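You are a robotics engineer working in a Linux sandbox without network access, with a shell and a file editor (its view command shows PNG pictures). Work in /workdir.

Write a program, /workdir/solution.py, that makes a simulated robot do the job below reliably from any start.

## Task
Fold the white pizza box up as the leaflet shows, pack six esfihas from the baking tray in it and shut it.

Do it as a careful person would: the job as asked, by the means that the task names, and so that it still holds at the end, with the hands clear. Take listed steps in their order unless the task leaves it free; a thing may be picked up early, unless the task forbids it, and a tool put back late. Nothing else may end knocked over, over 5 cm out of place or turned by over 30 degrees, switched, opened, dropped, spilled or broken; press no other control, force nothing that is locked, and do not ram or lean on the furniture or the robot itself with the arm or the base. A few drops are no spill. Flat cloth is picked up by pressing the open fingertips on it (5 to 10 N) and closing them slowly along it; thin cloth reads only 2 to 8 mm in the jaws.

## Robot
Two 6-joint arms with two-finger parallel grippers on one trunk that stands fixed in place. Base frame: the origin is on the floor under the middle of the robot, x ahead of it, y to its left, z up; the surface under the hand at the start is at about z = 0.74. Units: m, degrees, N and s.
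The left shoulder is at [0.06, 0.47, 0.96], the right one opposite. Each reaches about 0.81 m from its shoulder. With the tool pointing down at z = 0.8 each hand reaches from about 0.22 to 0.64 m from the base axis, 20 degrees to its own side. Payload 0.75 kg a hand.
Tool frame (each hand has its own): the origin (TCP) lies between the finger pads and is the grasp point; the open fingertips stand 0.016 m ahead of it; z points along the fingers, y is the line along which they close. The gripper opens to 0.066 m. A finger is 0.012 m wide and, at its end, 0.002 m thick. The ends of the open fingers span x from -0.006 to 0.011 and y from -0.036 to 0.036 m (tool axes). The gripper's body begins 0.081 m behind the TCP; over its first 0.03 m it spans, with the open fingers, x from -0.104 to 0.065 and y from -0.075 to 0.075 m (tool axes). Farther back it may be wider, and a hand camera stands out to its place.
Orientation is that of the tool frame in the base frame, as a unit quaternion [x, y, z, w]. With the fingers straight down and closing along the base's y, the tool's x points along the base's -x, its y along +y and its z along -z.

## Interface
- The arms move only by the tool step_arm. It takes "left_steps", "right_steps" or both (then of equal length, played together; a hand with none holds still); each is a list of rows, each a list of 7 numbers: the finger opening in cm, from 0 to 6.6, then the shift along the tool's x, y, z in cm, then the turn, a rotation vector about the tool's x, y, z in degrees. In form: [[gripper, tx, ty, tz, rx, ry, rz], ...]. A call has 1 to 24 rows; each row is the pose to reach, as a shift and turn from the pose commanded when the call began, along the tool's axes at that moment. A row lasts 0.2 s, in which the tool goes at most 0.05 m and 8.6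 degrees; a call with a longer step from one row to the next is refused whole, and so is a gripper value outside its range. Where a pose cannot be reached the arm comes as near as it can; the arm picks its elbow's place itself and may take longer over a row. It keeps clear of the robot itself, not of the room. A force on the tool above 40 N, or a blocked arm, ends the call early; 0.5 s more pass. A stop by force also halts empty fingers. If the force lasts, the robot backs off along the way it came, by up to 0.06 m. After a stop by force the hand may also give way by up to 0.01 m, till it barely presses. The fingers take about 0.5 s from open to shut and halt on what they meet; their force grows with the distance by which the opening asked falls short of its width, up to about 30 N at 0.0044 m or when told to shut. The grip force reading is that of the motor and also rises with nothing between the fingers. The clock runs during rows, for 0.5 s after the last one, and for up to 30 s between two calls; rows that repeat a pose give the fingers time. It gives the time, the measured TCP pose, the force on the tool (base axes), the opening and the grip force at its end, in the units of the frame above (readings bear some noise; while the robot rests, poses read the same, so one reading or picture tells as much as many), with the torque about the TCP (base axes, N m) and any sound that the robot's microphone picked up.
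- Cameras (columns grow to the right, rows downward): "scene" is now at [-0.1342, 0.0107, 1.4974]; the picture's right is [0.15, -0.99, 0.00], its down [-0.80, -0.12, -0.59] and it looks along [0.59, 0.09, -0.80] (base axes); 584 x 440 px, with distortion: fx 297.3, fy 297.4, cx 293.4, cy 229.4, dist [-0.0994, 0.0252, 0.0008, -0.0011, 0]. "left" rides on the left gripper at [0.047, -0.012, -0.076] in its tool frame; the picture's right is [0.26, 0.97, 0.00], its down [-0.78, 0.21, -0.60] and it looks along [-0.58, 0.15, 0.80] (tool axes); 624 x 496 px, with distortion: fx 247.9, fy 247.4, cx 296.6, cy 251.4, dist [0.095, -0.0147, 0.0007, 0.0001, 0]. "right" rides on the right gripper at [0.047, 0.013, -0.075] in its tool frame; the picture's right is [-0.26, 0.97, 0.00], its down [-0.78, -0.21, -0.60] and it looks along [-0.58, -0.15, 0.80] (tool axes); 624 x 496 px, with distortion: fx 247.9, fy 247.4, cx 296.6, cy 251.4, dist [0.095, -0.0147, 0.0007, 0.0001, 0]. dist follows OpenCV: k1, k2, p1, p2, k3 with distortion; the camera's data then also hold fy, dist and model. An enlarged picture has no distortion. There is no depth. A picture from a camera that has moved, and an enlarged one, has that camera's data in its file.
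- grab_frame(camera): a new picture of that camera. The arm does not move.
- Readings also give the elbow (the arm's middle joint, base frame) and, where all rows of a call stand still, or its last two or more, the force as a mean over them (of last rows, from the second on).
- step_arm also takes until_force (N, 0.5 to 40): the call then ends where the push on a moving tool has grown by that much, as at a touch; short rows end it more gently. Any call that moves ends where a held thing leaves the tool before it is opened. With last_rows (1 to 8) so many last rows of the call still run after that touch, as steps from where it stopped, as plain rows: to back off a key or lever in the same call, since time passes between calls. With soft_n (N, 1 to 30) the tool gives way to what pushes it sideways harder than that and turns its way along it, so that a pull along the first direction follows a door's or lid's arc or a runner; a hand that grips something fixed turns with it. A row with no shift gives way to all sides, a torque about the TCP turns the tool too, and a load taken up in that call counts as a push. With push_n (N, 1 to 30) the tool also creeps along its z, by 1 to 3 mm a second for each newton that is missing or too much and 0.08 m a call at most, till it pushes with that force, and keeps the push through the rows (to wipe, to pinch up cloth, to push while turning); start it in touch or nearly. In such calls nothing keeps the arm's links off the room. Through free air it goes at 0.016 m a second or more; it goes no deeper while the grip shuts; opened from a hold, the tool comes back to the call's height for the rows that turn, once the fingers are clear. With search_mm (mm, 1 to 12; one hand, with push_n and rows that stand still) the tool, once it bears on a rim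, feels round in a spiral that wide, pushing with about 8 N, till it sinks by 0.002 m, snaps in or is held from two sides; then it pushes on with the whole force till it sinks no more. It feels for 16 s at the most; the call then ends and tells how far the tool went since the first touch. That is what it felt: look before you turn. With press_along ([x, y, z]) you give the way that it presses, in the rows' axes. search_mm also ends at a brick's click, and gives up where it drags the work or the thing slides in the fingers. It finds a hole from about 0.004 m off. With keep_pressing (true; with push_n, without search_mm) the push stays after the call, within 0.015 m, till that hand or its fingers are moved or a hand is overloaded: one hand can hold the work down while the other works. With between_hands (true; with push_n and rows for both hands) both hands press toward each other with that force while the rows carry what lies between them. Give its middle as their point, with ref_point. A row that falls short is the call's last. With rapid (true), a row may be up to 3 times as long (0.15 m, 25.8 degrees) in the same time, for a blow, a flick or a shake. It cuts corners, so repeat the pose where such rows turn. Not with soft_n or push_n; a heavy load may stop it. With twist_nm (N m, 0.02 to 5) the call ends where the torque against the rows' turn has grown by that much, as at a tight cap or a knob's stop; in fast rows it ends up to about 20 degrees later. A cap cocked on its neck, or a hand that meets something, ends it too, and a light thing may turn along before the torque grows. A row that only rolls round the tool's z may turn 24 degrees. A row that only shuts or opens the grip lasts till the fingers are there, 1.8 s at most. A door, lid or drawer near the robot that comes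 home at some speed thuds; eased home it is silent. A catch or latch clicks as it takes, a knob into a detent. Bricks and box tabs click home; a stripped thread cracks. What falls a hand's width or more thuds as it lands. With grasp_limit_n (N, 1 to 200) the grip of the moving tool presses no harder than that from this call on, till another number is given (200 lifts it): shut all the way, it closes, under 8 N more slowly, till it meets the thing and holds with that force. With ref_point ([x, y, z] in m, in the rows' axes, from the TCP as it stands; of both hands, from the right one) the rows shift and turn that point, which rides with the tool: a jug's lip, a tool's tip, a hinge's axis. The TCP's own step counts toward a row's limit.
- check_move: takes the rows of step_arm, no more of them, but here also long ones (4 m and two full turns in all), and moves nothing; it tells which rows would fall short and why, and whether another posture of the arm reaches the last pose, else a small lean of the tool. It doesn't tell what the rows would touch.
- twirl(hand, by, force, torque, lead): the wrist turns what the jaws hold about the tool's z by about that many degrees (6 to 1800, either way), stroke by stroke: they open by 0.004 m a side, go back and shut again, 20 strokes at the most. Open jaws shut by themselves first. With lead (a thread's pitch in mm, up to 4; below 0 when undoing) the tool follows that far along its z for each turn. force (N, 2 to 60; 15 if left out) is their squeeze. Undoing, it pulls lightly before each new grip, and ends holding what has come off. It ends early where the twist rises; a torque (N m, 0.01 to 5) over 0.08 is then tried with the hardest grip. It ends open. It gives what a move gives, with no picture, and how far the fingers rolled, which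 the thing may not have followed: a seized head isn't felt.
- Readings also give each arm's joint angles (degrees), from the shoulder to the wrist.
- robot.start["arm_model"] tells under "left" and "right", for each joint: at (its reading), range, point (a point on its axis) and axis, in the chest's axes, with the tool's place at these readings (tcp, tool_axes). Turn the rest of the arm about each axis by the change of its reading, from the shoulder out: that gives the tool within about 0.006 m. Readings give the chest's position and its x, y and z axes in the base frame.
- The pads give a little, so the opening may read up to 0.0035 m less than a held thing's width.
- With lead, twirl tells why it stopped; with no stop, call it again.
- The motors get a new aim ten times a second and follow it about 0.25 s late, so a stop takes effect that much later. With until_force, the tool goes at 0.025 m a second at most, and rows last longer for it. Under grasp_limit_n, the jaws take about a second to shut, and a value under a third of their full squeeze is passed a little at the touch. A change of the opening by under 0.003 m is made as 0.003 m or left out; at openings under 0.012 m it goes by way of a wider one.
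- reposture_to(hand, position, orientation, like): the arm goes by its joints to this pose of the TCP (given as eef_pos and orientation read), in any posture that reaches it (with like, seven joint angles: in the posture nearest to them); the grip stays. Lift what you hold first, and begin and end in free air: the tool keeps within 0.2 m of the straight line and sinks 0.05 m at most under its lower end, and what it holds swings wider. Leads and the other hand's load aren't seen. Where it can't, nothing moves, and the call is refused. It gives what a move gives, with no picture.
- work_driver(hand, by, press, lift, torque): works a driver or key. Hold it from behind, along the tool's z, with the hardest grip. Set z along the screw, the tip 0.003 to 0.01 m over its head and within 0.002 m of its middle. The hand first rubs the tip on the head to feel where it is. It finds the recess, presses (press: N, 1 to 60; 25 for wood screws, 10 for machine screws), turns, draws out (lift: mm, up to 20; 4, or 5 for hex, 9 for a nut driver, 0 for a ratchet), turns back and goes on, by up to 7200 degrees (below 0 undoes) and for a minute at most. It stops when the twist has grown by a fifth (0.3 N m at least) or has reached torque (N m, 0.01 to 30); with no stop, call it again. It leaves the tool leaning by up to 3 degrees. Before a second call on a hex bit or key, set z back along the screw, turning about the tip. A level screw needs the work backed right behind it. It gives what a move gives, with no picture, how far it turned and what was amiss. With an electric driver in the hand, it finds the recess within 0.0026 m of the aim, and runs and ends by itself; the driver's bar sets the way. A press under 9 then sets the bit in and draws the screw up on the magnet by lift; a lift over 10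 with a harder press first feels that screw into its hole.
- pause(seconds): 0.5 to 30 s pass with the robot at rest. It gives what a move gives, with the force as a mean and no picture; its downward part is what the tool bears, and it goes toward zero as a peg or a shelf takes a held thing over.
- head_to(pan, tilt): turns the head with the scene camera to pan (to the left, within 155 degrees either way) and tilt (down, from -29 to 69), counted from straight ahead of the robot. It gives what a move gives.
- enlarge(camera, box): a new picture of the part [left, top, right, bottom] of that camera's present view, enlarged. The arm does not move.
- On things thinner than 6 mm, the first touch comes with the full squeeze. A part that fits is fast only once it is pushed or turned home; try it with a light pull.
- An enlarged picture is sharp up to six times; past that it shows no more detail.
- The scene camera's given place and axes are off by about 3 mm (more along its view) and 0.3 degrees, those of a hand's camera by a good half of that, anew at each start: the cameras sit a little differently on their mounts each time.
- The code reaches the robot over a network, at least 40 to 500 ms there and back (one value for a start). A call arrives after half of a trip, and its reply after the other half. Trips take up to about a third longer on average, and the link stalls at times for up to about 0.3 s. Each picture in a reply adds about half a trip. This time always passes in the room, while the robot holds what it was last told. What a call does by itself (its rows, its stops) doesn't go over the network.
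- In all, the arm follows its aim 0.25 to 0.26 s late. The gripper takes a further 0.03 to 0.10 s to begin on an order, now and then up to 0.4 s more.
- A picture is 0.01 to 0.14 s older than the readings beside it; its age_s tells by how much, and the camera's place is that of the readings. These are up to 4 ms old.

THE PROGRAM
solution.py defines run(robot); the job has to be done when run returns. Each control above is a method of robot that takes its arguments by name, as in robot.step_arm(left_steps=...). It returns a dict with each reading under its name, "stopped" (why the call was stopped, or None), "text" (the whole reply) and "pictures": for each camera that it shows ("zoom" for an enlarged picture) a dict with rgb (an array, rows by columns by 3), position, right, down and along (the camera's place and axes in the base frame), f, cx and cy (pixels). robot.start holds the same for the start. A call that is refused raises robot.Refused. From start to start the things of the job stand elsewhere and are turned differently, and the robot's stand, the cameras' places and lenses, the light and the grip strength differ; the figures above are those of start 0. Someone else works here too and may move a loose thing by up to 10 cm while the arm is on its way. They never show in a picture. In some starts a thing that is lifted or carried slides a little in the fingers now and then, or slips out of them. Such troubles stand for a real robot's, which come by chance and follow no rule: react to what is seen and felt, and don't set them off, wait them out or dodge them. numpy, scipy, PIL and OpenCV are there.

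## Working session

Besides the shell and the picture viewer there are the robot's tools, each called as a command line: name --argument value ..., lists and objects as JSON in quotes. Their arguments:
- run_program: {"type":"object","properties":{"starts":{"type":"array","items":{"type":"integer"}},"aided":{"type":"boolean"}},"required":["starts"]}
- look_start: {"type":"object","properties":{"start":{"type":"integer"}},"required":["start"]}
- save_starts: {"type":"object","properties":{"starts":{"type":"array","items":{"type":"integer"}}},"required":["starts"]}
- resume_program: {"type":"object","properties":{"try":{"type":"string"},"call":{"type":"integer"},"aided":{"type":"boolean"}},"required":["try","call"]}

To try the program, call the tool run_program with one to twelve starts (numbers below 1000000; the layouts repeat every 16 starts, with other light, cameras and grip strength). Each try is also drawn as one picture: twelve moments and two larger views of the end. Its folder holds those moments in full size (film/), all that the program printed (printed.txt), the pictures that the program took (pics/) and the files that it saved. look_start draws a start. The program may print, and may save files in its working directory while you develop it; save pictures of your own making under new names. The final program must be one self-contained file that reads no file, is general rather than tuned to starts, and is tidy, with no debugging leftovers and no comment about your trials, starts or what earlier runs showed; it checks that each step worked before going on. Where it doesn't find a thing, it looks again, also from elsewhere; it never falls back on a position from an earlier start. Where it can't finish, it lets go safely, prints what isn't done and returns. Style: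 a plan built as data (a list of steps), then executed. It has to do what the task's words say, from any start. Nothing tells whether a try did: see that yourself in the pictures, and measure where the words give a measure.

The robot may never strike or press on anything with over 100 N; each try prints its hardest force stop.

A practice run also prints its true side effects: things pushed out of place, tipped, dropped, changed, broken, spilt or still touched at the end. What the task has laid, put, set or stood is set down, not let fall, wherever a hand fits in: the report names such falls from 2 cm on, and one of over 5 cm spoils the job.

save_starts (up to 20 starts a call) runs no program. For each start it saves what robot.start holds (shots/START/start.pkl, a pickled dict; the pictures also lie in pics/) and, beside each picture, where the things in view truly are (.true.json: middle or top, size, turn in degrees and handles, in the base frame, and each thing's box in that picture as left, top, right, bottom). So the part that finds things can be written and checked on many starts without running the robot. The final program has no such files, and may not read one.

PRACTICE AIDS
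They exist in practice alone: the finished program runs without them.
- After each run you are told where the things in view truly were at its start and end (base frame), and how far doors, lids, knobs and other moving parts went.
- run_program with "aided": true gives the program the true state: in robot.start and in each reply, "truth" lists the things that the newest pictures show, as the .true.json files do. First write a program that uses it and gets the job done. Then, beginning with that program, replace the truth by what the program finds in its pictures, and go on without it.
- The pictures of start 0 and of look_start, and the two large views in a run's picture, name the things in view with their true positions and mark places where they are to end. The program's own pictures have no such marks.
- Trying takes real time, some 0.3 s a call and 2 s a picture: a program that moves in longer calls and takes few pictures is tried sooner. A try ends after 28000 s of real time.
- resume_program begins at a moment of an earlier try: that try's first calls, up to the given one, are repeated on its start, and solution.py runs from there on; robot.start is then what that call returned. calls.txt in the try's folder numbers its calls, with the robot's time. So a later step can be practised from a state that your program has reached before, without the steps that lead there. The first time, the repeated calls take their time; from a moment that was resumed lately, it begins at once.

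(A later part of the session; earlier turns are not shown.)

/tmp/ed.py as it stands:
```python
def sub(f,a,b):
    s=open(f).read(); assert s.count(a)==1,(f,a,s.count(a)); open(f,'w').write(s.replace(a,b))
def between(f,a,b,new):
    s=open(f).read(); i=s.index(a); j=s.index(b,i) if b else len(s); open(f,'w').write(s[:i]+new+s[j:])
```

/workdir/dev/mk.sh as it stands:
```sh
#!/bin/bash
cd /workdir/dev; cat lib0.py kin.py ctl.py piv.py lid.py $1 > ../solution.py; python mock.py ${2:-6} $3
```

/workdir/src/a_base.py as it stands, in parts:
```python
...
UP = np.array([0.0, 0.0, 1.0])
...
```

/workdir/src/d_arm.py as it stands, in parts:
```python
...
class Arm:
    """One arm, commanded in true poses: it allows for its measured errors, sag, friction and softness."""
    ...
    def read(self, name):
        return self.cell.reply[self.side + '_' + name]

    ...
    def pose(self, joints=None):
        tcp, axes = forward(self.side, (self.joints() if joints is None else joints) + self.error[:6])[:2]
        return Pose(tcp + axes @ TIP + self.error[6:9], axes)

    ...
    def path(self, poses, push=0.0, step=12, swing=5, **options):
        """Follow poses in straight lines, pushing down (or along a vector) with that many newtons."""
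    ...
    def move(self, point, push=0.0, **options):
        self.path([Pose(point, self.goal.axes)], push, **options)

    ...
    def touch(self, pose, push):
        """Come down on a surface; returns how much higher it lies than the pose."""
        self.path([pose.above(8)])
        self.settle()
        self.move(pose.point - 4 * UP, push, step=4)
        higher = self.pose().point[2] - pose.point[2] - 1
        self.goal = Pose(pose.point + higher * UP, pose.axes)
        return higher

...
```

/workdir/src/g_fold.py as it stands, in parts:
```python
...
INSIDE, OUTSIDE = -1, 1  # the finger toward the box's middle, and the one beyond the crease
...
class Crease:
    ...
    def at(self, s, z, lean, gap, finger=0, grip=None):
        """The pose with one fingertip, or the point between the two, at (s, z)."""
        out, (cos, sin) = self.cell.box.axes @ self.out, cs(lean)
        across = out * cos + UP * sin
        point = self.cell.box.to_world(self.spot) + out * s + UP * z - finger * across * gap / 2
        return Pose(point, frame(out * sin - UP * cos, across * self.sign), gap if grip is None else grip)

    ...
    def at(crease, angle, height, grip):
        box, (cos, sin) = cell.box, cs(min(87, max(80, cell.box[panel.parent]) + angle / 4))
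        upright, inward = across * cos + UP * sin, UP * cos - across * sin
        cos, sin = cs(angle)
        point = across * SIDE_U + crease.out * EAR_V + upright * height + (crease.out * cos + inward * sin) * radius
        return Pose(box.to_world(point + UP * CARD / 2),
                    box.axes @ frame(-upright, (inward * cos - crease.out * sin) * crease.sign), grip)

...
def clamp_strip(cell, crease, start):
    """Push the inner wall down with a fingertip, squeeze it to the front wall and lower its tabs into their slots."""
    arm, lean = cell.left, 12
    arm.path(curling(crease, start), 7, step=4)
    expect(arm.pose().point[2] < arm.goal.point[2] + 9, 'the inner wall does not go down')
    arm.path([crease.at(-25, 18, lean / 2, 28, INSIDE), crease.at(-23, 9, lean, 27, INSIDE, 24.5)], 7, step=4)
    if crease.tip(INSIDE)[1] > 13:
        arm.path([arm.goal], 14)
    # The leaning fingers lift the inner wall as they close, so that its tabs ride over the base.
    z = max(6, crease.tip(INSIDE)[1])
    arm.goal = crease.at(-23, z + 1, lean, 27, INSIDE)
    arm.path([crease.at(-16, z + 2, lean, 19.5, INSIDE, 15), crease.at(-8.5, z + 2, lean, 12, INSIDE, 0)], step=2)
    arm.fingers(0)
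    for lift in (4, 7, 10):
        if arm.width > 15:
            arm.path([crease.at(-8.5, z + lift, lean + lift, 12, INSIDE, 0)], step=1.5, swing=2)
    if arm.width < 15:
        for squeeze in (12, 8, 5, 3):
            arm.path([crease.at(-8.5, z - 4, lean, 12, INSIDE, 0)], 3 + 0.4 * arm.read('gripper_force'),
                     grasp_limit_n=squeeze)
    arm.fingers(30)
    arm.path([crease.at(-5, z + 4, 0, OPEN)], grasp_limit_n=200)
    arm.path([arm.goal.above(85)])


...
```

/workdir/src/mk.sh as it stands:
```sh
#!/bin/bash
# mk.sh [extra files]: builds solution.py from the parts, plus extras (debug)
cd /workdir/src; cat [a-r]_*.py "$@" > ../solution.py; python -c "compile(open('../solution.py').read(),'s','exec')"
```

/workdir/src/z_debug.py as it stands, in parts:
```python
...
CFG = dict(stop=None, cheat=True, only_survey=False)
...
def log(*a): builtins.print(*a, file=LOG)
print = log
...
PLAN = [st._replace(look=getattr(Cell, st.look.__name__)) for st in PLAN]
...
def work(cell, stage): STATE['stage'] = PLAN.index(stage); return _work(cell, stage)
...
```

```bash
cd /workdir; sed -n '/STEP lever_side near/,$p' runs/139_start402/log.txt | cut -c1-170 | head -70
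```

```text
STEP lever_side near side call 195 real 303
 MOVE
 hover fs 102 0 +1 +1 199 pic 50 t 323 place 276 142 -7 d 1.3 -0.9 0.2  
   200 move_box l @ 106 -0 19 e 0 0 1 F 2 -1 2 g 32.5 0N  box 275 143 -7  
   201 move_box l @ 106 -0 19 e -1 0 1 F -8 7 2 g 1.7 33N  box 275 143 -7  
   202 fingers l @ 106 -0 19 e -1 0 1 F -6 7 2 g 1.7 33N  box 275 143 -7  
   203 move_box l @ 105 -0 18 e -1 2 -0 F -11 6 3 g 1.7 33N  box 399 222 -5  
   204 move_box l @ 116 -1 72 e 0 1 2 F -1 1 -3 g 31.9 0N  box 399 222 -5  
   205 fingers l @ 115 -1 72 e -1 1 2 F -0 1 -1 g 65.8 0N  box 399 222 -5  
 LOOK 209 pic 52 t 338 place 399 219 -5 d -0.2 -2.1 0.2  
STEP lever_side near side call 209 real 331
 hover nfe -122 -103 -1 +1 213 pic 54 t 342 place 398 219 -5 d -1.0 -2.8 0.2  
   214 pry l @ -122 -135 24 e 1 0 -0 F 1 -1 3 g 65.8 0N  box 399 222 -5  
   215 touch l @ -122 -135 12 e 1 -0 0 F 1 -1 2 g 65.8 0N  box 399 222 -5  
   216 touch l @ -123 -134 6 e -0 1 6 F -6 10 15 g 64.7 0N  box 399 222 -5  
   217 pry l @ -123 -129 6 e -0 -3 1 F 3 -8 -2 g 66.1 1N  box 399 223 -5  
   218 pry l @ -121 -130 4 e -1 1 2 F 2 -4 14 g 65.8 0N  box 399 223 -6  
   219 fingers l @ -121 -130 5 e -1 1 2 F 0 -3 14 g 65.2 4N  box 399 223 -6  
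   220 pry l @ -122 -129 15 e -1 -0 1 F 2 -7 10 g 61.3 4N nfe=22 box 399 224 -6  
   221 pry l @ -121 -121 20 e -1 3 -1 F -3 2 25 g 52.1 0N nfe=9 box 399 224 -6  
   222 pry l @ -120 -129 19 e 0 1 2 F -4 8 13 g 65.5 0N  box 399 225 -6  
   223 pry l @ -121 -130 67 e -1 1 -1 F 0 1 -5 g 65.8 0N  box 399 225 -6  
 LOOK 229 pic 57 t 369 place 397 221 -5 d -1.4 -3.7 0.7 nfe=9 
STEP lever_side near side call 229 real 365
 hover nbe -122 103 +1 +1 233 pic 59 t 378 place 399 224 -5 d 0.3 -0.6 0.6  
   234 pry l @ -124 125 23 e -1 -0 -1 F 0 -1 3 g 65.8 0N  box 399 225 -6  
   235 touch l @ -124 126 12 e -1 1 -0 F 2 -1 3 g 65.8 0N  box 399 225 -6  
   236 touch l @ -125 126 7 e -2 1 7 F -0 0 5 g 65.8 0N  box 399 225 -6  ['stopped in row 4 (left hand): the force on the tool passed its limit at 41 N (the readings are 
trying again: stopped in row 4 (left hand): the force on the tool passed its limit at 41 N (the readings are from after the stop); the commanded pose is now the measured 
   237 fingers l @ -125 126 7 e 0 0 0 F -1 -1 3 g 65.8 0N  box 399 225 -6  
   238 let_go l @ -125 132 62 e 0 0 0 F -2 -1 -4 g 65.8 0N  box 399 225 -6  
 LOOK 244 pic 62 t 392 place 398 223 -5 d -1.3 -1.9 0.6 nbe=2 
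STEP lever_side near side call 244 real 385
 hover nbe -122 103 +1 +1 248 pic 64 t 400 place 399 224 -5 d 0.3 -0.3 0.6  
   249 pry l @ -125 126 24 e -1 1 0 F 1 -1 3 g 65.8 0N  box 399 225 -6  
   250 touch l @ -125 126 13 e -1 1 1 F -3 1 2 g 65.8 0N  box 399 225 -6  
   251 settle l @ -123 125 11 e 1 -0 -1 F -2 0 3 g 65.8 0N  box 399 225 -6  
   252 touch l @ -124 125 7 e -1 -0 7 F 1 0 5 g 65.8 0N  box 399 225 -6  ['stopped in row 4 (left hand): the force on the tool passed its limit at 43 N (the readings are 
trying again: stopped in row 4 (left hand): the force on the tool passed its limit at 43 N (the readings are from after the stop); the commanded pose is now the measured 
   253 fingers l @ -124 125 7 e 0 0 0 F -1 0 4 g 65.8 0N  box 399 225 -6  
   254 let_go l @ -125 131 61 e -1 0 -1 F -2 -0 -4 g 65.8 0N  box 399 225 -6  
 LOOK 260 pic 67 t 415 place 398 223 -5 d -1.2 -1.4 0.6 nbe=2 
STEP lever_side near side call 260 real 404
 hover nbe -122 103 +1 +1 264 pic 69 t 422 place 399 224 -5 d 0.1 -0.8 0.6  
   265 pry l @ -124 125 26 e -1 0 2 F 1 -2 3 g 65.8 0N  box 399 225 -6  
   266 touch l @ -124 126 13 e -0 1 1 F -4 1 3 g 65.8 0N  box 399 225 -6  
   267 settle l @ -123 125 12 e 0 -0 -0 F -3 2 2 g 65.8 0N  box 399 225 -6  
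   268 touch l @ -123 125 7 e 1 -0 7 F -1 -1 5 g 65.8 0N  box 399 225 -6  ['stopped in row 4 (left hand): the force on the tool passed its limit at 42 N (the readings are
trying again: stopped in row 4 (left hand): the force on the tool passed its limit at 42 N (the readings are from after the stop); the commanded pose is now the measured 
   269 fingers l @ -123 125 7 e 0 0 0 F -1 1 4 g 65.8 0N  box 399 225 -6  
   270 let_go l @ -124 131 60 e -1 1 -1 F -1 -0 -5 g 65.8 0N  box 399 225 -6  
 LOOK 276 pic 72 t 438 place 398 223 -5 d -1.3 -1.5 0.6 nbe=2 
STEP lever_side near side call 276 real 422
 hover nbe -122 103 +1 +1 280 pic 74 t 446 place 399 224 -5 d 0.4 -0.4 0.6  
   281 pry l @ -124 127 24 e -1 1 0 F 2 -2 2 g 65.8 0N  box 399 225 -6  
   282 touch l @ -124 125 12 e -1 -0 0 F -3 1 2 g 65.8 0N  box 399 225 -6  
   283 touch l @ -124 125 7 e -1 0 7 F 0 -0 4 g 65.5 0N  box 399 225 -6  ['stopped in row 4 (left hand): the force on the tool passed its limit at 47 N (the readings are 
trying again: stopped in row 4 (left hand): the force on the tool passed its limit at 47 N (the readings are from after the stop); the commanded pose is now the measured 
   284 fingers l @ -124 125 7 e 0 0 0 F -2 -0 4 g 65.5 0N  box 399 225 -6  
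   285 let_go l @ -124 131 61 e 0 -0 -1 F -2 1 -5 g 65.8 0N  box 399 225 -6  
 LOOK 291 pic 77 t 460 place 397 223 -5 d -1.3 -1.7 0.6 nbe=2 
STEP lever_side near side call 291 real 441
 hover nbe -122 103 +1 +1 295 pic 79 t 468 place 399 224 -5 d 0.4 -0.3 0.6  
   296 pry l @ -124 127 26 e -0 1 2 F 1 -1 3 g 65.8 0N  box 399 225 -6  
   297 touch l @ -125 125 13 e -1 -0 1 F 3 -0 4 g 65.8 0N  box 399 225 -6  
   298 settle l @ -124 125 12 e -0 -0 -0 F -4 2 3 g 65.8 0N  box 399 225 -6  
   299 touch l @ -125 126 7 e -1 1 7 F -1 0 5 g 65.8 0N  box 399 225 -6  ['stopped in row 4 (left hand): the force on the tool passed its limit at 40 N (the readings are 
trying again: stopped in row 4 (left hand): the force on the tool passed its limit at 40 N (the readings are from after the stop); the commanded pose is now the measured 
   300 fingers l @ -125 126 7 e 0 0 0 F -1 0 4 g 65.5 0N  box 399 225 -6  
   301 let_go l @ -125 133 60 e -0 1 -2 F -2 -1 -4 g 65.8 0N  box 399 225 -6  
```

```bash
cd /workdir; cat > /tmp/touch.py <<'E'
import glob,re,sys
import numpy as np
free=[];
for d in sorted(sum([glob.glob('/workdir/runs/%s_start*'%r) for r in sys.argv[1:]],[])):
    try: L=open(d+'/log.txt').read().split('\n')
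    except: continue
    out=[];k=0;step='';stops=[]
    for l in L:
        if l.startswith('STEP'): step=l.split()[1][:4]+l.split()[2][:1]
        w=l.split()
        if 'passed its limit' in l and l.startswith('   '): stops.append(step+':'+w[1])
        if len(w)>10 and w[1]=='touch' and w[2]=='l':
            k+=1
            if k%2: free.append(int(w[10]))
            else: out.append(int(w[10]))
    print(d.split('/')[-1],out,stops)
print(np.unique(free,return_counts=True))
E
python3 /tmp/touch.py 128 135 137 139 | cut -c1-200
python3 - <<'E'
import glob,re
for d in sorted(sum([glob.glob('/workdir/runs/%s_start*'%r) for r in (123,128,135,139)],[])):
    L=open(d+'/log.txt').read()
    if 'STEP fold_strip' not in L: continue
    g=max(int(x) for x in re.findall(r' g [\d.]+ (\d+)N',L))
    s=L.split('STEP fold_strip')[1].split('LOOK')[0].split('\n')
    i=[k for k,l in enumerate(s) if 'clamp_strip' in l]
    j=[k for k,l in enumerate(s) if ' fingers ' in l and i and k>i[0]]
    if g<30 and j: print(d[-12:],g,[ (l.split()[5],l.split()[6],l.split()[16]) for l in s[j[0]-2:j[0]+4]])
E
```

```text
128_start100 [6, 5, 5, 5, 5, 5, 5, 5, 5, 5, 6, 6, 6, 5, 5, 4, 4] ['pry_f:pry', 'pry_n:touch']
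128_start204 [8, 6, 6, 6, 6, 5, 6, 5, 5, 5, 6, 5, 5] []
128_start205 [7, 6, 6, 5, 5, 5, 5, 6, 6, 5, 6, 6] ['drawf:draw_over']
128_start206 [6, 5, 6, 5, 5, 5, 5, 6, 6, 5, 7, 6] ['drawf:draw_over']
128_start207 [7, 6, 5, 5, 5, 6, 6, 5, 5, 5, 6] []
128_start211 [8, 6, 6, 6, 6, 6, 6, 6, 6, 5, 5] []
128_start213 [7, 6, 6, 6, 5, 6, 6, 6, 5, 7, 6] []
128_start215 [6, 6, 6, 6, 5, 5, 5, 5, 5, 5, 5] []
128_start217 [5, 5, 5, 5, 5, 5, 5, 5, 4, 5, 5] []
128_start218 [8, 6, 6, 5, 6, 5, 6, 6, 5, 7, 6] []
128_start219 [7, 6, 6, 6, 6, 6, 5, 5, 5, 6, 5, 5, 5] ['bitef:bite_side', 'foldc:clamp_strip', 'foldc:clamp_strip', 'foldc:clamp_strip', 'foldc:clamp_strip', 'foldc:clamp_strip', 'foldc:clamp_strip', '
128_start97 [8, 7, 7, 7, 6, 6, 7, 6, 6, 6, 5, 4] []
135_start224 [6, 6, 6, 6, 5, 6, 5, 5, 5, 5, 5, 5, 5, 5, 4, 4] ['drawn:draw_over', 'drawn:draw_over', 'drawn:draw_over', 'drawn:draw_over']
135_start226 [8, 5, 4, 4, 4, 6, 5, 7, 7, 4, 7, 5, 6, 5, 5] ['drawf:draw_over']
135_start227 [9, 6, 6, 6, 6, 6, 6, 6, 6, 6, 5, 5, 5] []
135_start228 [6, 5, 5, 5, 4, 5, 5, 5, 5, 5, 5, 6, 4, 4, 4] ['drawf:draw_over']
135_start230 [8, 5, 5, 5, 6, 6, 6, 6, 6, 6, 3, 4] ['drawf:draw_over']
135_start232 [7, 6, 6, 6, 6, 6, 6, 6, 6, 6, 5, 6, 5] ['drawf:draw_over']
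135_start233 [6, 5, 5, 5, 5, 5, 6, 5, 6, 5, 5, 5, 5] ['drawn:draw_over']
135_start235 [7, 7, 7, 7, 6, 6, 5, 5, 5, 5, 6, 5] []
135_start236 [7, 7, 6, 6, 6, 6, 6, 6, 6, 5, 5] []
135_start237 [6, 6, 5, 5, 5, 5, 6, 5, 6, 5, 6, 6, 6, 5, 6, 6] []
135_start238 [7, 6, 6, 5, 5, 5, 5, 6, 5, 5, 6, 6, 6, 5, 6, 7, 7] ['drawn:draw_over']
135_start239 [6, 6, 6, 5, 5, 6, 6, 6, 6, 6, 6, 5] []
137_start224 [6, 6, 6, 6, 6, 5, 5, 5, 5] []
137_start226 [8, 5, 5, 5, 4, 5, 6, 7, 7, 6, 5] []
137_start232 [7, 6, 6, 6, 6, 6, 6, 6, 6, 5] []
137_start233 [6, 5, 5, 5, 5, 5, 5, 5, 5, 5] []
139_start304 [5, 5, 6, 6, 6, 4, 4, 4, 5] []
139_start307 [8, 6, 6, 6, 6, 6, 6, 6, 6, 6, 6, 5, 5] []
139_start311 [7, 6, 5, 6, 5, 5, 5, 5, 5, 5] []
139_start400 [5, 6, 5, 6, 5, 5, 5, 5, 5] []
139_start401 [8, 7, 7, 7, 7, 7, 7, 7, 6, 6] []
139_start402 [9, 5, 5, 5, 5, 4, 5, 6, 7, 7, 7, 7, 7, 7, 7] ['leven:touch', 'leven:touch', 'leven:touch', 'leven:touch', 'leven:touch', 'leven:touch']
(array([-3, -2, -1,  0,  1,  2,  3]), array([  1,   7,  36, 187, 148,  30,   7]))
/123_start17 24 [('-96', '12', '28.6'), ('-104', '14', '11.8'), ('-105', '14', '11.6'), ('-104', '11', '12.8'), ('-105', '6', '12.7'), ('-105', '6', '12.5')]
/123_start18 26 [('-99', '12', '28.7'), ('-105', '13', '11.5'), ('-106', '13', '11.5'), ('-106', '6', '12.6'), ('-107', '6', '12.6'), ('-106', '6', '12.6')]
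/123_start24 24 [('-97', '14', '28.3'), ('-100', '15', '18.1'), ('-104', '15', '11.6'), ('-104', '9', '12.7'), ('-104', '8', '12.7'), ('-104', '8', '12.7')]
/123_start29 23 [('-98', '13', '29.2'), ('-105', '15', '11.9'), ('-105', '15', '11.9'), ('-105', '9', '12.9'), ('-105', '8', '12.9'), ('-106', '7', '13.3')]
s/123_start6 22 [('-98', '12', '28.7'), ('-100', '13', '23.1'), ('-105', '13', '11.6'), ('-106', '8', '12.5'), ('-106', '7', '12.5'), ('-106', '6', '12.9')]
128_start207 25 [('-98', '13', '28.5'), ('-105', '14', '11.8'), ('-105', '14', '11.5'), ('-105', '9', '12.5'), ('-106', '7', '13.0'), ('-106', '6', '12.7')]
128_start211 28 [('-98', '13', '28.8'), ('-105', '15', '11.5'), ('-104', '15', '11.5'), ('-104', '6', '12.5'), ('-105', '6', '12.5'), ('-104', '6', '12.5')]
128_start215 25 [('-97', '12', '28.8'), ('-104', '14', '11.8'), ('-104', '14', '11.5'), ('-104', '7', '12.5'), ('-105', '6', '12.5'), ('-104', '6', '12.7')]
128_start217 29 [('-98', '13', '28.1'), ('-106', '14', '11.3'), ('-105', '14', '11.3'), ('-105', '9', '12.4'), ('-105', '8', '12.7'), ('-105', '7', '12.7')]
128_start219 24 [('-95', '11', '28.3'), ('-102', '12', '15.4'), ('-103', '12', '11.2'), ('-104', '6', '11.9'), ('-104', '6', '12.3'), ('-104', '6', '12.3')]
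135_start232 24 [('-96', '13', '28.9'), ('-103', '14', '14.0'), ('-104', '14', '11.7'), ('-104', '8', '12.9'), ('-104', '6', '12.9'), ('-105', '6', '12.9')]
135_start233 29 [('-97', '14', '25.5'), ('-103', '16', '11.3'), ('-103', '16', '11.3'), ('-104', '8', '12.4'), ('-104', '8', '12.4'), ('-105', '8', '12.6')]
139_start304 21 [('-98', '14', '28.0'), ('-97', '14', '25.1'), ('-99', '15', '23.4'), ('-100', '18', '24.2'), ('-101', '23', '22.3'), ('-105', '25', '15.1')]
139_start307 23 [('-97', '12', '28.9'), ('-100', '13', '20.7'), ('-105', '14', '11.6'), ('-104', '6', '12.6'), ('-104', '6', '12.6'), ('-105', '6', '12.6')]
139_start400 21 [('-99', '12', '28.7'), ('-99', '14', '24.8'), ('-99', '14', '24.8'), ('-101', '16', '23.8'), ('-107', '20', '14.5'), ('-106', '6', '12.5')]
```

```bash
cd /workdir/src; cat > /tmp/e2.py <<'E'
exec(open('/tmp/ed.py').read())
sub('d_arm.py', '''        self.move(pose.point - 4 * UP, push, step=4)
        higher''', '''        for depth in (0, 2, 4):
            self.move(pose.point - depth * UP, push, step=4)
            if self.pose().point[2] > self.goal.point[2] + 3:
                break
        higher''')
sub('g_fold.py', '''    for lift in (4, 7, 10):
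        if arm.width > 15:
            arm.path([crease.at(-8.5, z + lift, lean + lift, 12, INSIDE, 0)], step=1.5, swing=2)
''', '''    # Where the grip alone does not drag them there, rocking the hand works them along.
    for tilt in (8, 12, 16, 16, 16):
        if arm.width > 15:
            arm.path([crease.at(-8.5, z + 2 + tilt / 2, lean + tilt, 12, INSIDE, 0)], step=1.5, swing=2)
            arm.path([crease.at(-8.5, z + 3, lean, 12, INSIDE, 0)], step=1.5, swing=2)
''')
E
python3 /tmp/e2.py
cat > cfg.py <<'E'
CFG.update(cheat=False, stop='back wall')
def _res(cell):
    old = Arm.send; n = [0]
    def send(arm, aims, grips, **o):
        who = [x.name for x in traceback.extract_stack()]
        if 'clamp_strip' in who and 'roll_strip' in who and grips[-1] == 0 and 'grasp_limit_n' not in o: o['grasp_limit_n'] = LIMIT
        return old(arm, aims, grips, **o)
    if LIMIT: Arm.send = send
    global ALLOWANCE
    ALLOWANCE = 8
    work(cell, PLAN[3])
LIMIT = 15
CFG['resume'] = _res
E
./mk.sh z_debug.py
```

```text
(no output)
```

resume_program --try "139_start304" --call 500 --aided true

```text
start 304: the program ran to its end; ended at 1152 s after 97 calls; force stops 0; side effects: none; picture: runs/140_start304/film.png
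truly, at the start (base frame, m): white pizza box middle [0.394, 0.101, 0.741], turned 17.0 degrees; esfiha middle [0.389, -0.18, 0.753], turned -81.0 degrees; white pizza box inside top [0.394, 0.102, 0.743], turned 17.0 degrees; esfiha middle [0.47, -0.168, 0.753], turned 19.0 degrees; esfiha middle [0.401, -0.261, 0.753], turned -31.0 degrees; esfiha middle [0.563, -0.236, 0.753], turned 169.0 degrees; esfiha middle [0.551, -0.155, 0.753], turned 119.0 degrees; esfiha middle [0.482, -0.249, 0.753], turned 69.0 degrees; white pizza box left side middle [0.276, 0.065, 0.741], turned to 0.0 degrees (shut 90.0, open 0.0); white pizza box front wall middle [0.431, -0.022, 0.741], turned to -0.0 degrees (shut 90.0, open 0.0); white pizza box left front ear middle [0.314, -0.06, 0.741], turned to 0.0 degrees (shut 90.0, open 0.0); white pizza box wall top middle [0.438, -0.046, 0.741], turned to 0.0 degrees (shut 90.0, open 0.0); white pizza box inner wall middle [0.445, -0.069, 0.741], turned to 0.0 degrees (shut 90.0, open 0.0); white pizza box back wall middle [0.357, 0.224, 0.741], turned to -0.0 degrees (shut 90.0, open 0.0); white pizza box right side middle [0.512, 0.136, 0.741], turned to 0.0 degrees (shut 90.0, open 0.0); white pizza box left back ear middle [0.24, 0.188, 0.741], turned to 0.0 degrees (shut 90.0, open 0.0)
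truly, at the end (base frame, m): white pizza box middle [0.365, 0.466, 0.742], turned 0.0 degrees; esfiha middle [0.389, -0.18, 0.753], turned -81.0 degrees; white pizza box inside top [0.365, 0.467, 0.743], turned 0.0 degrees; esfiha middle [0.47, -0.168, 0.753], turned 19.0 degrees; esfiha middle [0.401, -0.261, 0.753], turned -31.0 degrees; esfiha middle [0.563, -0.236, 0.753], turned 169.0 degrees; esfiha middle [0.551, -0.155, 0.753], turned 119.0 degrees; esfiha middle [0.482, -0.249, 0.753], turned 69.0 degrees; white pizza box inner wall middle [0.365, 0.355, 0.786], turned to 61.6 degrees (shut 90.0, open 0.0); white pizza box wall top middle [0.365, 0.333, 0.778], turned to 54.2 degrees (shut 90.0, open 0.0); white pizza box front wall middle [0.365, 0.345, 0.758], turned to 51.2 degrees (shut 90.0, open 0.0); white pizza box right front ear middle [0.442, 0.359, 0.765], turned to 83.2 degrees (shut 90.0, open 0.0); white pizza box left front ear middle [0.289, 0.359, 0.765], turned to 83.2 degrees (shut 90.0, open 0.0); white pizza box right side middle [0.468, 0.466, 0.763], turned to 85.2 degrees (shut 90.0, open 0.0); white pizza box left side middle [0.262, 0.466, 0.763], turned to 85.2 degrees (shut 90.0, open 0.0); white pizza box right back ear middle [0.444, 0.573, 0.765], turned to 81.2 degrees (shut 90.0, open 0.0)
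truly, parts that move: white pizza box left side turns from 90 (shut) to 0 (open) degrees: 0 at the start, -0.1 to 144.3 on the way, 85.2 at the end; white pizza box front wall turns from 90 (shut) to 0 (open) degrees: -0 at the start, -0 to 94 on the way, 51.2 at the end; white pizza box left front ear turns from 90 (shut) to 0 (open) degrees: 0 at the start, -16.3 to 143 on the way, 83.2 at the end; white pizza box wall top turns from 90 (shut) to 0 (open) degrees: 0 at the start, 0 to 97.7 on the way, 54.2 at the end; white pizza box inner wall turns from 90 (shut) to 0 (open) degrees: 0 at the start, 0 to 109.7 on the way, 61.6 at the end; white pizza box back wall turns from 90 (shut) to 0 (open) degrees: -0 at the start, -0.4 to 5.5 on the way, -0 at the end; white pizza box right side turns from 90 (shut) to 0 (open) degrees: 0 at the start, -0.1 to 143.1 on the way, 85.2 at the end; white pizza box left back ear turns from 90 (shut) to 0 (open) degrees: 0 at the start, -17.5 to 156.1 on the way, 82.2 at the end
done calls 95 real 201 iw=62 wt=54 fw=51 ffe=83 nfe=83 fs=85 ns=85 fbe=81 nbe=82
```

```bash
cd /workdir; grep -v " settle \| let_go " runs/140_start304/log.txt | cut -c1-150 | sed -n '12,75p'
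```

```text
   15 roll_strip l @ 4 -79 44 e -2 2 -2 F 1 1 6 g 2.7 0N wt=92 fw=85 box 355 426 -0  
   16 roll_strip l @ 5 -97 53 e -2 3 -3 F -2 2 -1 g 50.0 0N iw=10 wt=93 box 355 423 -0  
   17 roll_strip l @ 6 -97 33 e -3 2 -4 F -5 5 5 g 50.6 1N  box 354 422 -0  
   18 clamp_strip l @ 4 -94 30 e -4 0 -2 F 5 -4 -0 g 30.2 6N iw=32 wt=98 fw=88 box 354 425 -0  
   19 clamp_strip l @ 6 -98 14 e -3 -2 2 F 0 -2 19 g 25.2 16N iw=68 wt=90 fw=91 box 353 425 -0  
   20 clamp_strip l @ 5 -97 15 e 1 3 -0 F -5 5 7 g 25.3 16N iw=69 box 356 423 1  
   21 fingers l @ 6 -98 15 e 1 2 0 F -5 3 6 g 24.8 15N iw=72 wt=87 box 356 423 1  
   22 clamp_strip l @ 6 -99 21 e 1 0 1 F 4 -1 3 g 27.0 20N iw=76 wt=84 ffe=92 nfe=92 box 355 422 1 1 
   23 clamp_strip l @ 5 -100 18 e 1 2 2 F -6 3 6 g 20.2 12N iw=88 wt=77 ffe=90 nfe=90 box 356 424 1  
   24 clamp_strip l @ 6 -103 24 e 1 -1 2 F 2 -2 6 g 22.7 16N iw=96 wt=72 ffe=92 nfe=92 box 356 424 1 1 
   25 clamp_strip l @ 6 -104 19 e 2 1 3 F -8 5 13 g 12.8 13N iw=109 wt=69 ffe=90 nfe=90 box 356 427 1  
   26 clamp_strip l @ 6 -105 11 e 2 -0 2 F -4 4 22 g 13.4 11N  box 356 427 1  
   27 clamp_strip l @ 6 -105 9 e 2 -0 1 F 3 1 14 g 13.9 8N  box 356 427 1  
   28 clamp_strip l @ 6 -104 9 e 2 0 0 F 2 0 9 g 13.8 6N  box 356 427 1  
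   29 clamp_strip l @ 6 -104 8 e 1 1 -1 F 3 -1 6 g 14.2 4N  box 355 427 1  
   30 fingers l @ 4 -100 7 e -3 1 -2 F 2 0 3 g 30.1 0N iw=90 fw=88 fs=88 box 354 424 1  
   31 clamp_strip l @ 5 -103 16 e -2 0 0 F -4 3 2 g 65.8 0N iw=61 wt=54 fw=52 ffe=83 nfe=83 fs=85 ns=85 box 353 428 1  
   32 clamp_strip l @ 7 -103 99 e -1 1 -1 F -1 -0 -4 g 65.8 0N  box 353 428 1  
 LOOK 38 pic 6 t 1028 place 354 429 1 d 1.4 0.4 -0.1 fw=52 wt=58 iw=58 ns=85 nfe=77 fs=87 ffe=76 BAD wt 58/54 ffe 76/83 nfe 77/83
STEP fold_strip call 38 real 852
 hover fw 0 -106 -1 +1 42 pic 8 t 1040 place 356 429 1 d 3.4 1.1 -0.1  BAD wt 58/54 ffe 76/83 nfe 77/83
   43 slide_in l @ 3 -139 54 e -0 -1 1 F 0 -0 2 g 47.3 0N  box 353 428 1  
   47 slide_in l @ 3 -119 35 e -0 0 0 F 1 -2 2 g 47.3 0N  box 353 428 1  
   48 clamp_strip l @ 1 -112 46 e 2 -7 14 F -5 -1 37 g 26.0 0N iw=73 wt=50 fw=59 ffe=93 nfe=93 fs=90 ns=90 box 357 438 1  
trying again: the inner wall does not go down
   49 fingers l @ 1 -117 47 e 1 -3 0 F -5 -4 33 g 37.2 0N ffe=95 nfe=95 box 358 440 1  
   51 fingers l @ -0 -111 100 e -0 2 -1 F -1 -1 -4 g 66.0 0N  box 358 442 1  
 LOOK 57 pic 11 t 1066 place 358 442 0 d 0.4 0.2 -0.2 fw=50 wt=58 iw=58 ns=84 nfe=77 fs=84 ffe=76 BAD wt 58/51 ffe 76/82 nfe 77/82 iw 58/63
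STEP fold_strip call 57 real 889
 hover fw 0 -106 -1 +1 61 pic 13 t 1078 place 361 443 0 d 3.2 0.7 -0.2  BAD wt 58/51 ffe 76/82 nfe 77/82 iw 58/63
   62 slide_in l @ 2 -140 54 e -1 1 1 F 0 -0 3 g 47.2 0N  box 358 442 1  
   66 slide_in l @ 2 -120 35 e -1 1 1 F 1 -3 3 g 47.2 0N  box 358 442 1  
   67 clamp_strip l @ 2 -110 46 e 1 -8 13 F -5 -4 37 g 26.2 0N iw=74 wt=49 fw=60 ffe=95 nfe=96 fs=90 ns=90 box 361 449 -0  
trying again: the inner wall does not go down
   68 fingers l @ 3 -115 47 e 1 -2 1 F -5 -5 36 g 37.7 0N ffe=97 nfe=98 box 362 452 -0  
   70 fingers l @ -2 -111 101 e -2 0 -0 F -0 0 -4 g 66.0 0N  box 362 454 -0  
 LOOK 76 pic 16 t 1104 place 362 455 -0 d 0.3 0.9 0.3 fw=50 wt=57 iw=60 ns=84 nfe=76 fs=84 ffe=76 BAD wt 57/51 ffe 76/82 nfe 76/82
STEP fold_strip call 76 real 923
 hover fw 0 -106 -1 +1 80 pic 18 t 1116 place 365 455 0 d 3.0 0.7 0.4  BAD wt 57/51 ffe 76/82 nfe 76/82
   81 slide_in l @ 3 -141 52 e -1 0 0 F 1 -2 3 g 47.3 0N  box 362 454 -0  
   85 slide_in l @ 3 -122 36 e -0 -0 1 F 1 -1 2 g 47.3 0N  box 362 454 -0  
   86 clamp_strip l @ 3 -107 44 e 0 -8 12 F -5 -4 35 g 26.6 0N iw=68 wt=55 fw=69 ffe=102 nfe=102 fs=92 ns=92 box 363 458 -0  
trying again: the inner wall does not go down
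   87 fingers l @ 3 -112 45 e 1 -2 1 F -6 -5 34 g 37.7 0N  box 364 461 -0  
   89 fingers l @ 1 -106 99 e -0 2 -0 F -1 -0 -4 g 66.0 0N  box 364 462 -0  
 LOOK 95 pic 21 t 1142 place 365 463 -0 d 0.9 0.8 0.3 fw=50 wt=57 iw=62 ns=85 nfe=75 fs=86 ffe=76 BAD ffe 76/83 nfe 75/83
```

```bash
cd /workdir; python3 - <<'E'
import glob,re
for d in sorted(sum([glob.glob('/workdir/runs/%s_start*'%r) for r in (123,128,135,139)],[])):
    L=open(d+'/log.txt').read()
    if 'STEP fold_strip' not in L: continue
    s=L.split('STEP fold_strip')[1].split('STEP rock back')[0].split('\n')
    i=[k for k,l in enumerate(s) if 'clamp_strip' in l]
    j=[k for k,l in enumerate(s) if ' fingers ' in l and i and k>i[0]]
    if j: print(d.split('/')[-1][:3]+d.split('start')[-1], s[j[0]].split()[16], [(k-j[0],l.split()[1][:5],l.count('click')) for k,l in enumerate(s) if 'click' in l][:3], end=' | ')
E
```

```text
12314 11.1 [(1, 'clamp', 2)] | 12316 11.3 [(1, 'clamp', 2)] | 12317 11.6 [(1, 'clamp', 2)] | 12318 11.5 [(1, 'clamp', 2)] | 12319 11.1 [(1, 'clamp', 2)] | 12320 11.2 [(1, 'clamp', 2)] | 12323 11.3 [(1, 'clamp', 2)] | 12324 11.6 [(1, 'clamp', 2)] | 12326 11.3 [(1, 'clamp', 2)] | 12327 11.4 [(1, 'clamp', 2)] | 12329 11.9 [(1, 'clamp', 2)] | 1236 11.6 [(1, 'clamp', 2)] | 128100 11.2 [(1, 'clamp', 2)] | 128204 11.5 [(1, 'clamp', 2)] | 128205 11.5 [(1, 'clamp', 2)] | 128206 11.3 [(1, 'clamp', 2)] | 128207 11.5 [(1, 'clamp', 2)] | 128211 11.5 [(1, 'clamp', 2)] | 128213 10.9 [(12, 'press', 2)] | 128215 11.5 [(1, 'clamp', 2)] | 128217 11.3 [(1, 'clamp', 2)] | 128218 11.3 [(1, 'clamp', 2)] | 128219 11.2 [] | 12897 11.2 [(1, 'clamp', 2)] | 135224 11.2 [(1, 'clamp', 2)] | 135226 11.3 [(1, 'clamp', 2)] | 135227 11.5 [(1, 'clamp', 2)] | 135228 11.2 [(1, 'clamp', 2)] | 135230 11.2 [(1, 'clamp', 2)] | 135232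 11.7 [(1, 'clamp', 2)] | 135233 11.3 [(1, 'clamp', 2)] | 135235 11.4 [(1, 'clamp', 2)] | 135236 11.2 [(1, 'clamp', 2)] | 135237 11.4 [(1, 'clamp', 2)] | 135238 11.6 [(1, 'clamp', 2)] | 135239 11.3 [(1, 'clamp', 2)] | 139304 23.4 [(12, 'press', 2)] | 139307 11.6 [(1, 'clamp', 2)] | 139311 11.0 [(1, 'clamp', 2)] | 139400 24.8 [(3, 'clamp', 2)] | 139401 11.2 [(1, 'clamp', 2)] | 
```

```bash
cd /workdir/src; ls; cat mk.sh; cat cfg.py; grep -n "def " g_fold.py
```

```text
a_base.py
b_model.py
c_vision.py
cfg.py
d_arm.py
e_room.py
ev.py
ev.sh
f_cell.py
g_fold.py
h_move.py
i_pack.py
mk.sh
mock.py
p_plan.py
probe.pkl
queue.txt
t0.py
t1.py
t2.py
t3.py
t4.py
t4.sh
t5.py
t6.py
t7.py
t8.py
t9.py
x_cal.py
x_probe.py
x_side.py
z_debug.py
#!/bin/bash
# mk.sh [extra files]: builds solution.py from the parts, plus extras (debug)
cd /workdir/src; cat [a-r]_*.py "$@" > ../solution.py; python -c "compile(open('../solution.py').read(),'s','exec')"
CFG.update(cheat=False, stop='back wall')
def _res(cell):
    old = Arm.send; n = [0]
    def send(arm, aims, grips, **o):
        who = [x.name for x in traceback.extract_stack()]
        if 'clamp_strip' in who and 'roll_strip' in who and grips[-1] == 0 and 'grasp_limit_n' not in o: o['grasp_limit_n'] = LIMIT
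        return old(arm, aims, grips, **o)
    if LIMIT: Arm.send = send
    global ALLOWANCE
    ALLOWANCE = 8
    work(cell, PLAN[3])
LIMIT = 15
CFG['resume'] = _res
9:def length_of(name):
13:def ears_of(name):
17:def sprung_back(angle):
29:    def __init__(self, cell, name, along, sign):
34:    def at(self, s, z, lean, gap, finger=0, grip=None):
41:    def astride(self, angle, radius, grip=0):
45:    def arc(self, start, end, radius):
48:    def tip(self, finger):
55:    def touch(self, pose, push):
59:    def edge(self, name=None):
69:    def fork(self, edge, lean, depth):
79:def creases(cell, name, spots):
83:def ear_creases(cell, ear):
87:def slide_in(arm, way):
94:def pry_poses(crease, edge, top):
99:def pry(cell, options, outcome, edge, press, squeeze, leans, bump=0, short=9, movable=True):
119:def lift_ear(cell, ear, **options):
124:def lever_side(cell, side):
129:    def room_at(spot, places):
135:    def effort(spot):
148:def pry_side(cell, side):
153:def release(arm, crease, start, angle, radius):
160:def bite_side(cell, side):
169:    def entry(crease):
182:def draw_over(cell, name, spots, anchor, top):
199:    def stroke(crease):
218:def roll_ear(cell, ear, top, radius, height, rest):
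223:    def at(crease, angle, height, grip):
231:    def arc(crease, first, last):
244:def rock(cell, wall, top):
248:    def at(crease, angle, grip=0, height=11):
252:    def arc(crease, start, end):
266:def bend_tab(cell, name, spots, top, rest):
270:    def poses(crease):
288:def strip_at(*angles):
298:def slopes(box):
303:def on_strip(crease, angles, radius, grip=0):
309:def raise_strip(cell):
313:    def swing(crease):
326:def raise_wall(cell):
331:    def entry(crease):
343:def fold_strip(cell):
349:    def entry(crease):
359:def rolling(crease, start, radius, end):
369:def pinch_and_roll(cell, start, radius, end, outcomes, later=lambda crease: []):
382:def crease_top(cell):
391:def roll_strip(cell, start):
409:def curling(crease, start):
421:def clamp_strip(cell, crease, start):
448:def press_strip(cell):
452:    def at(crease, z):
```

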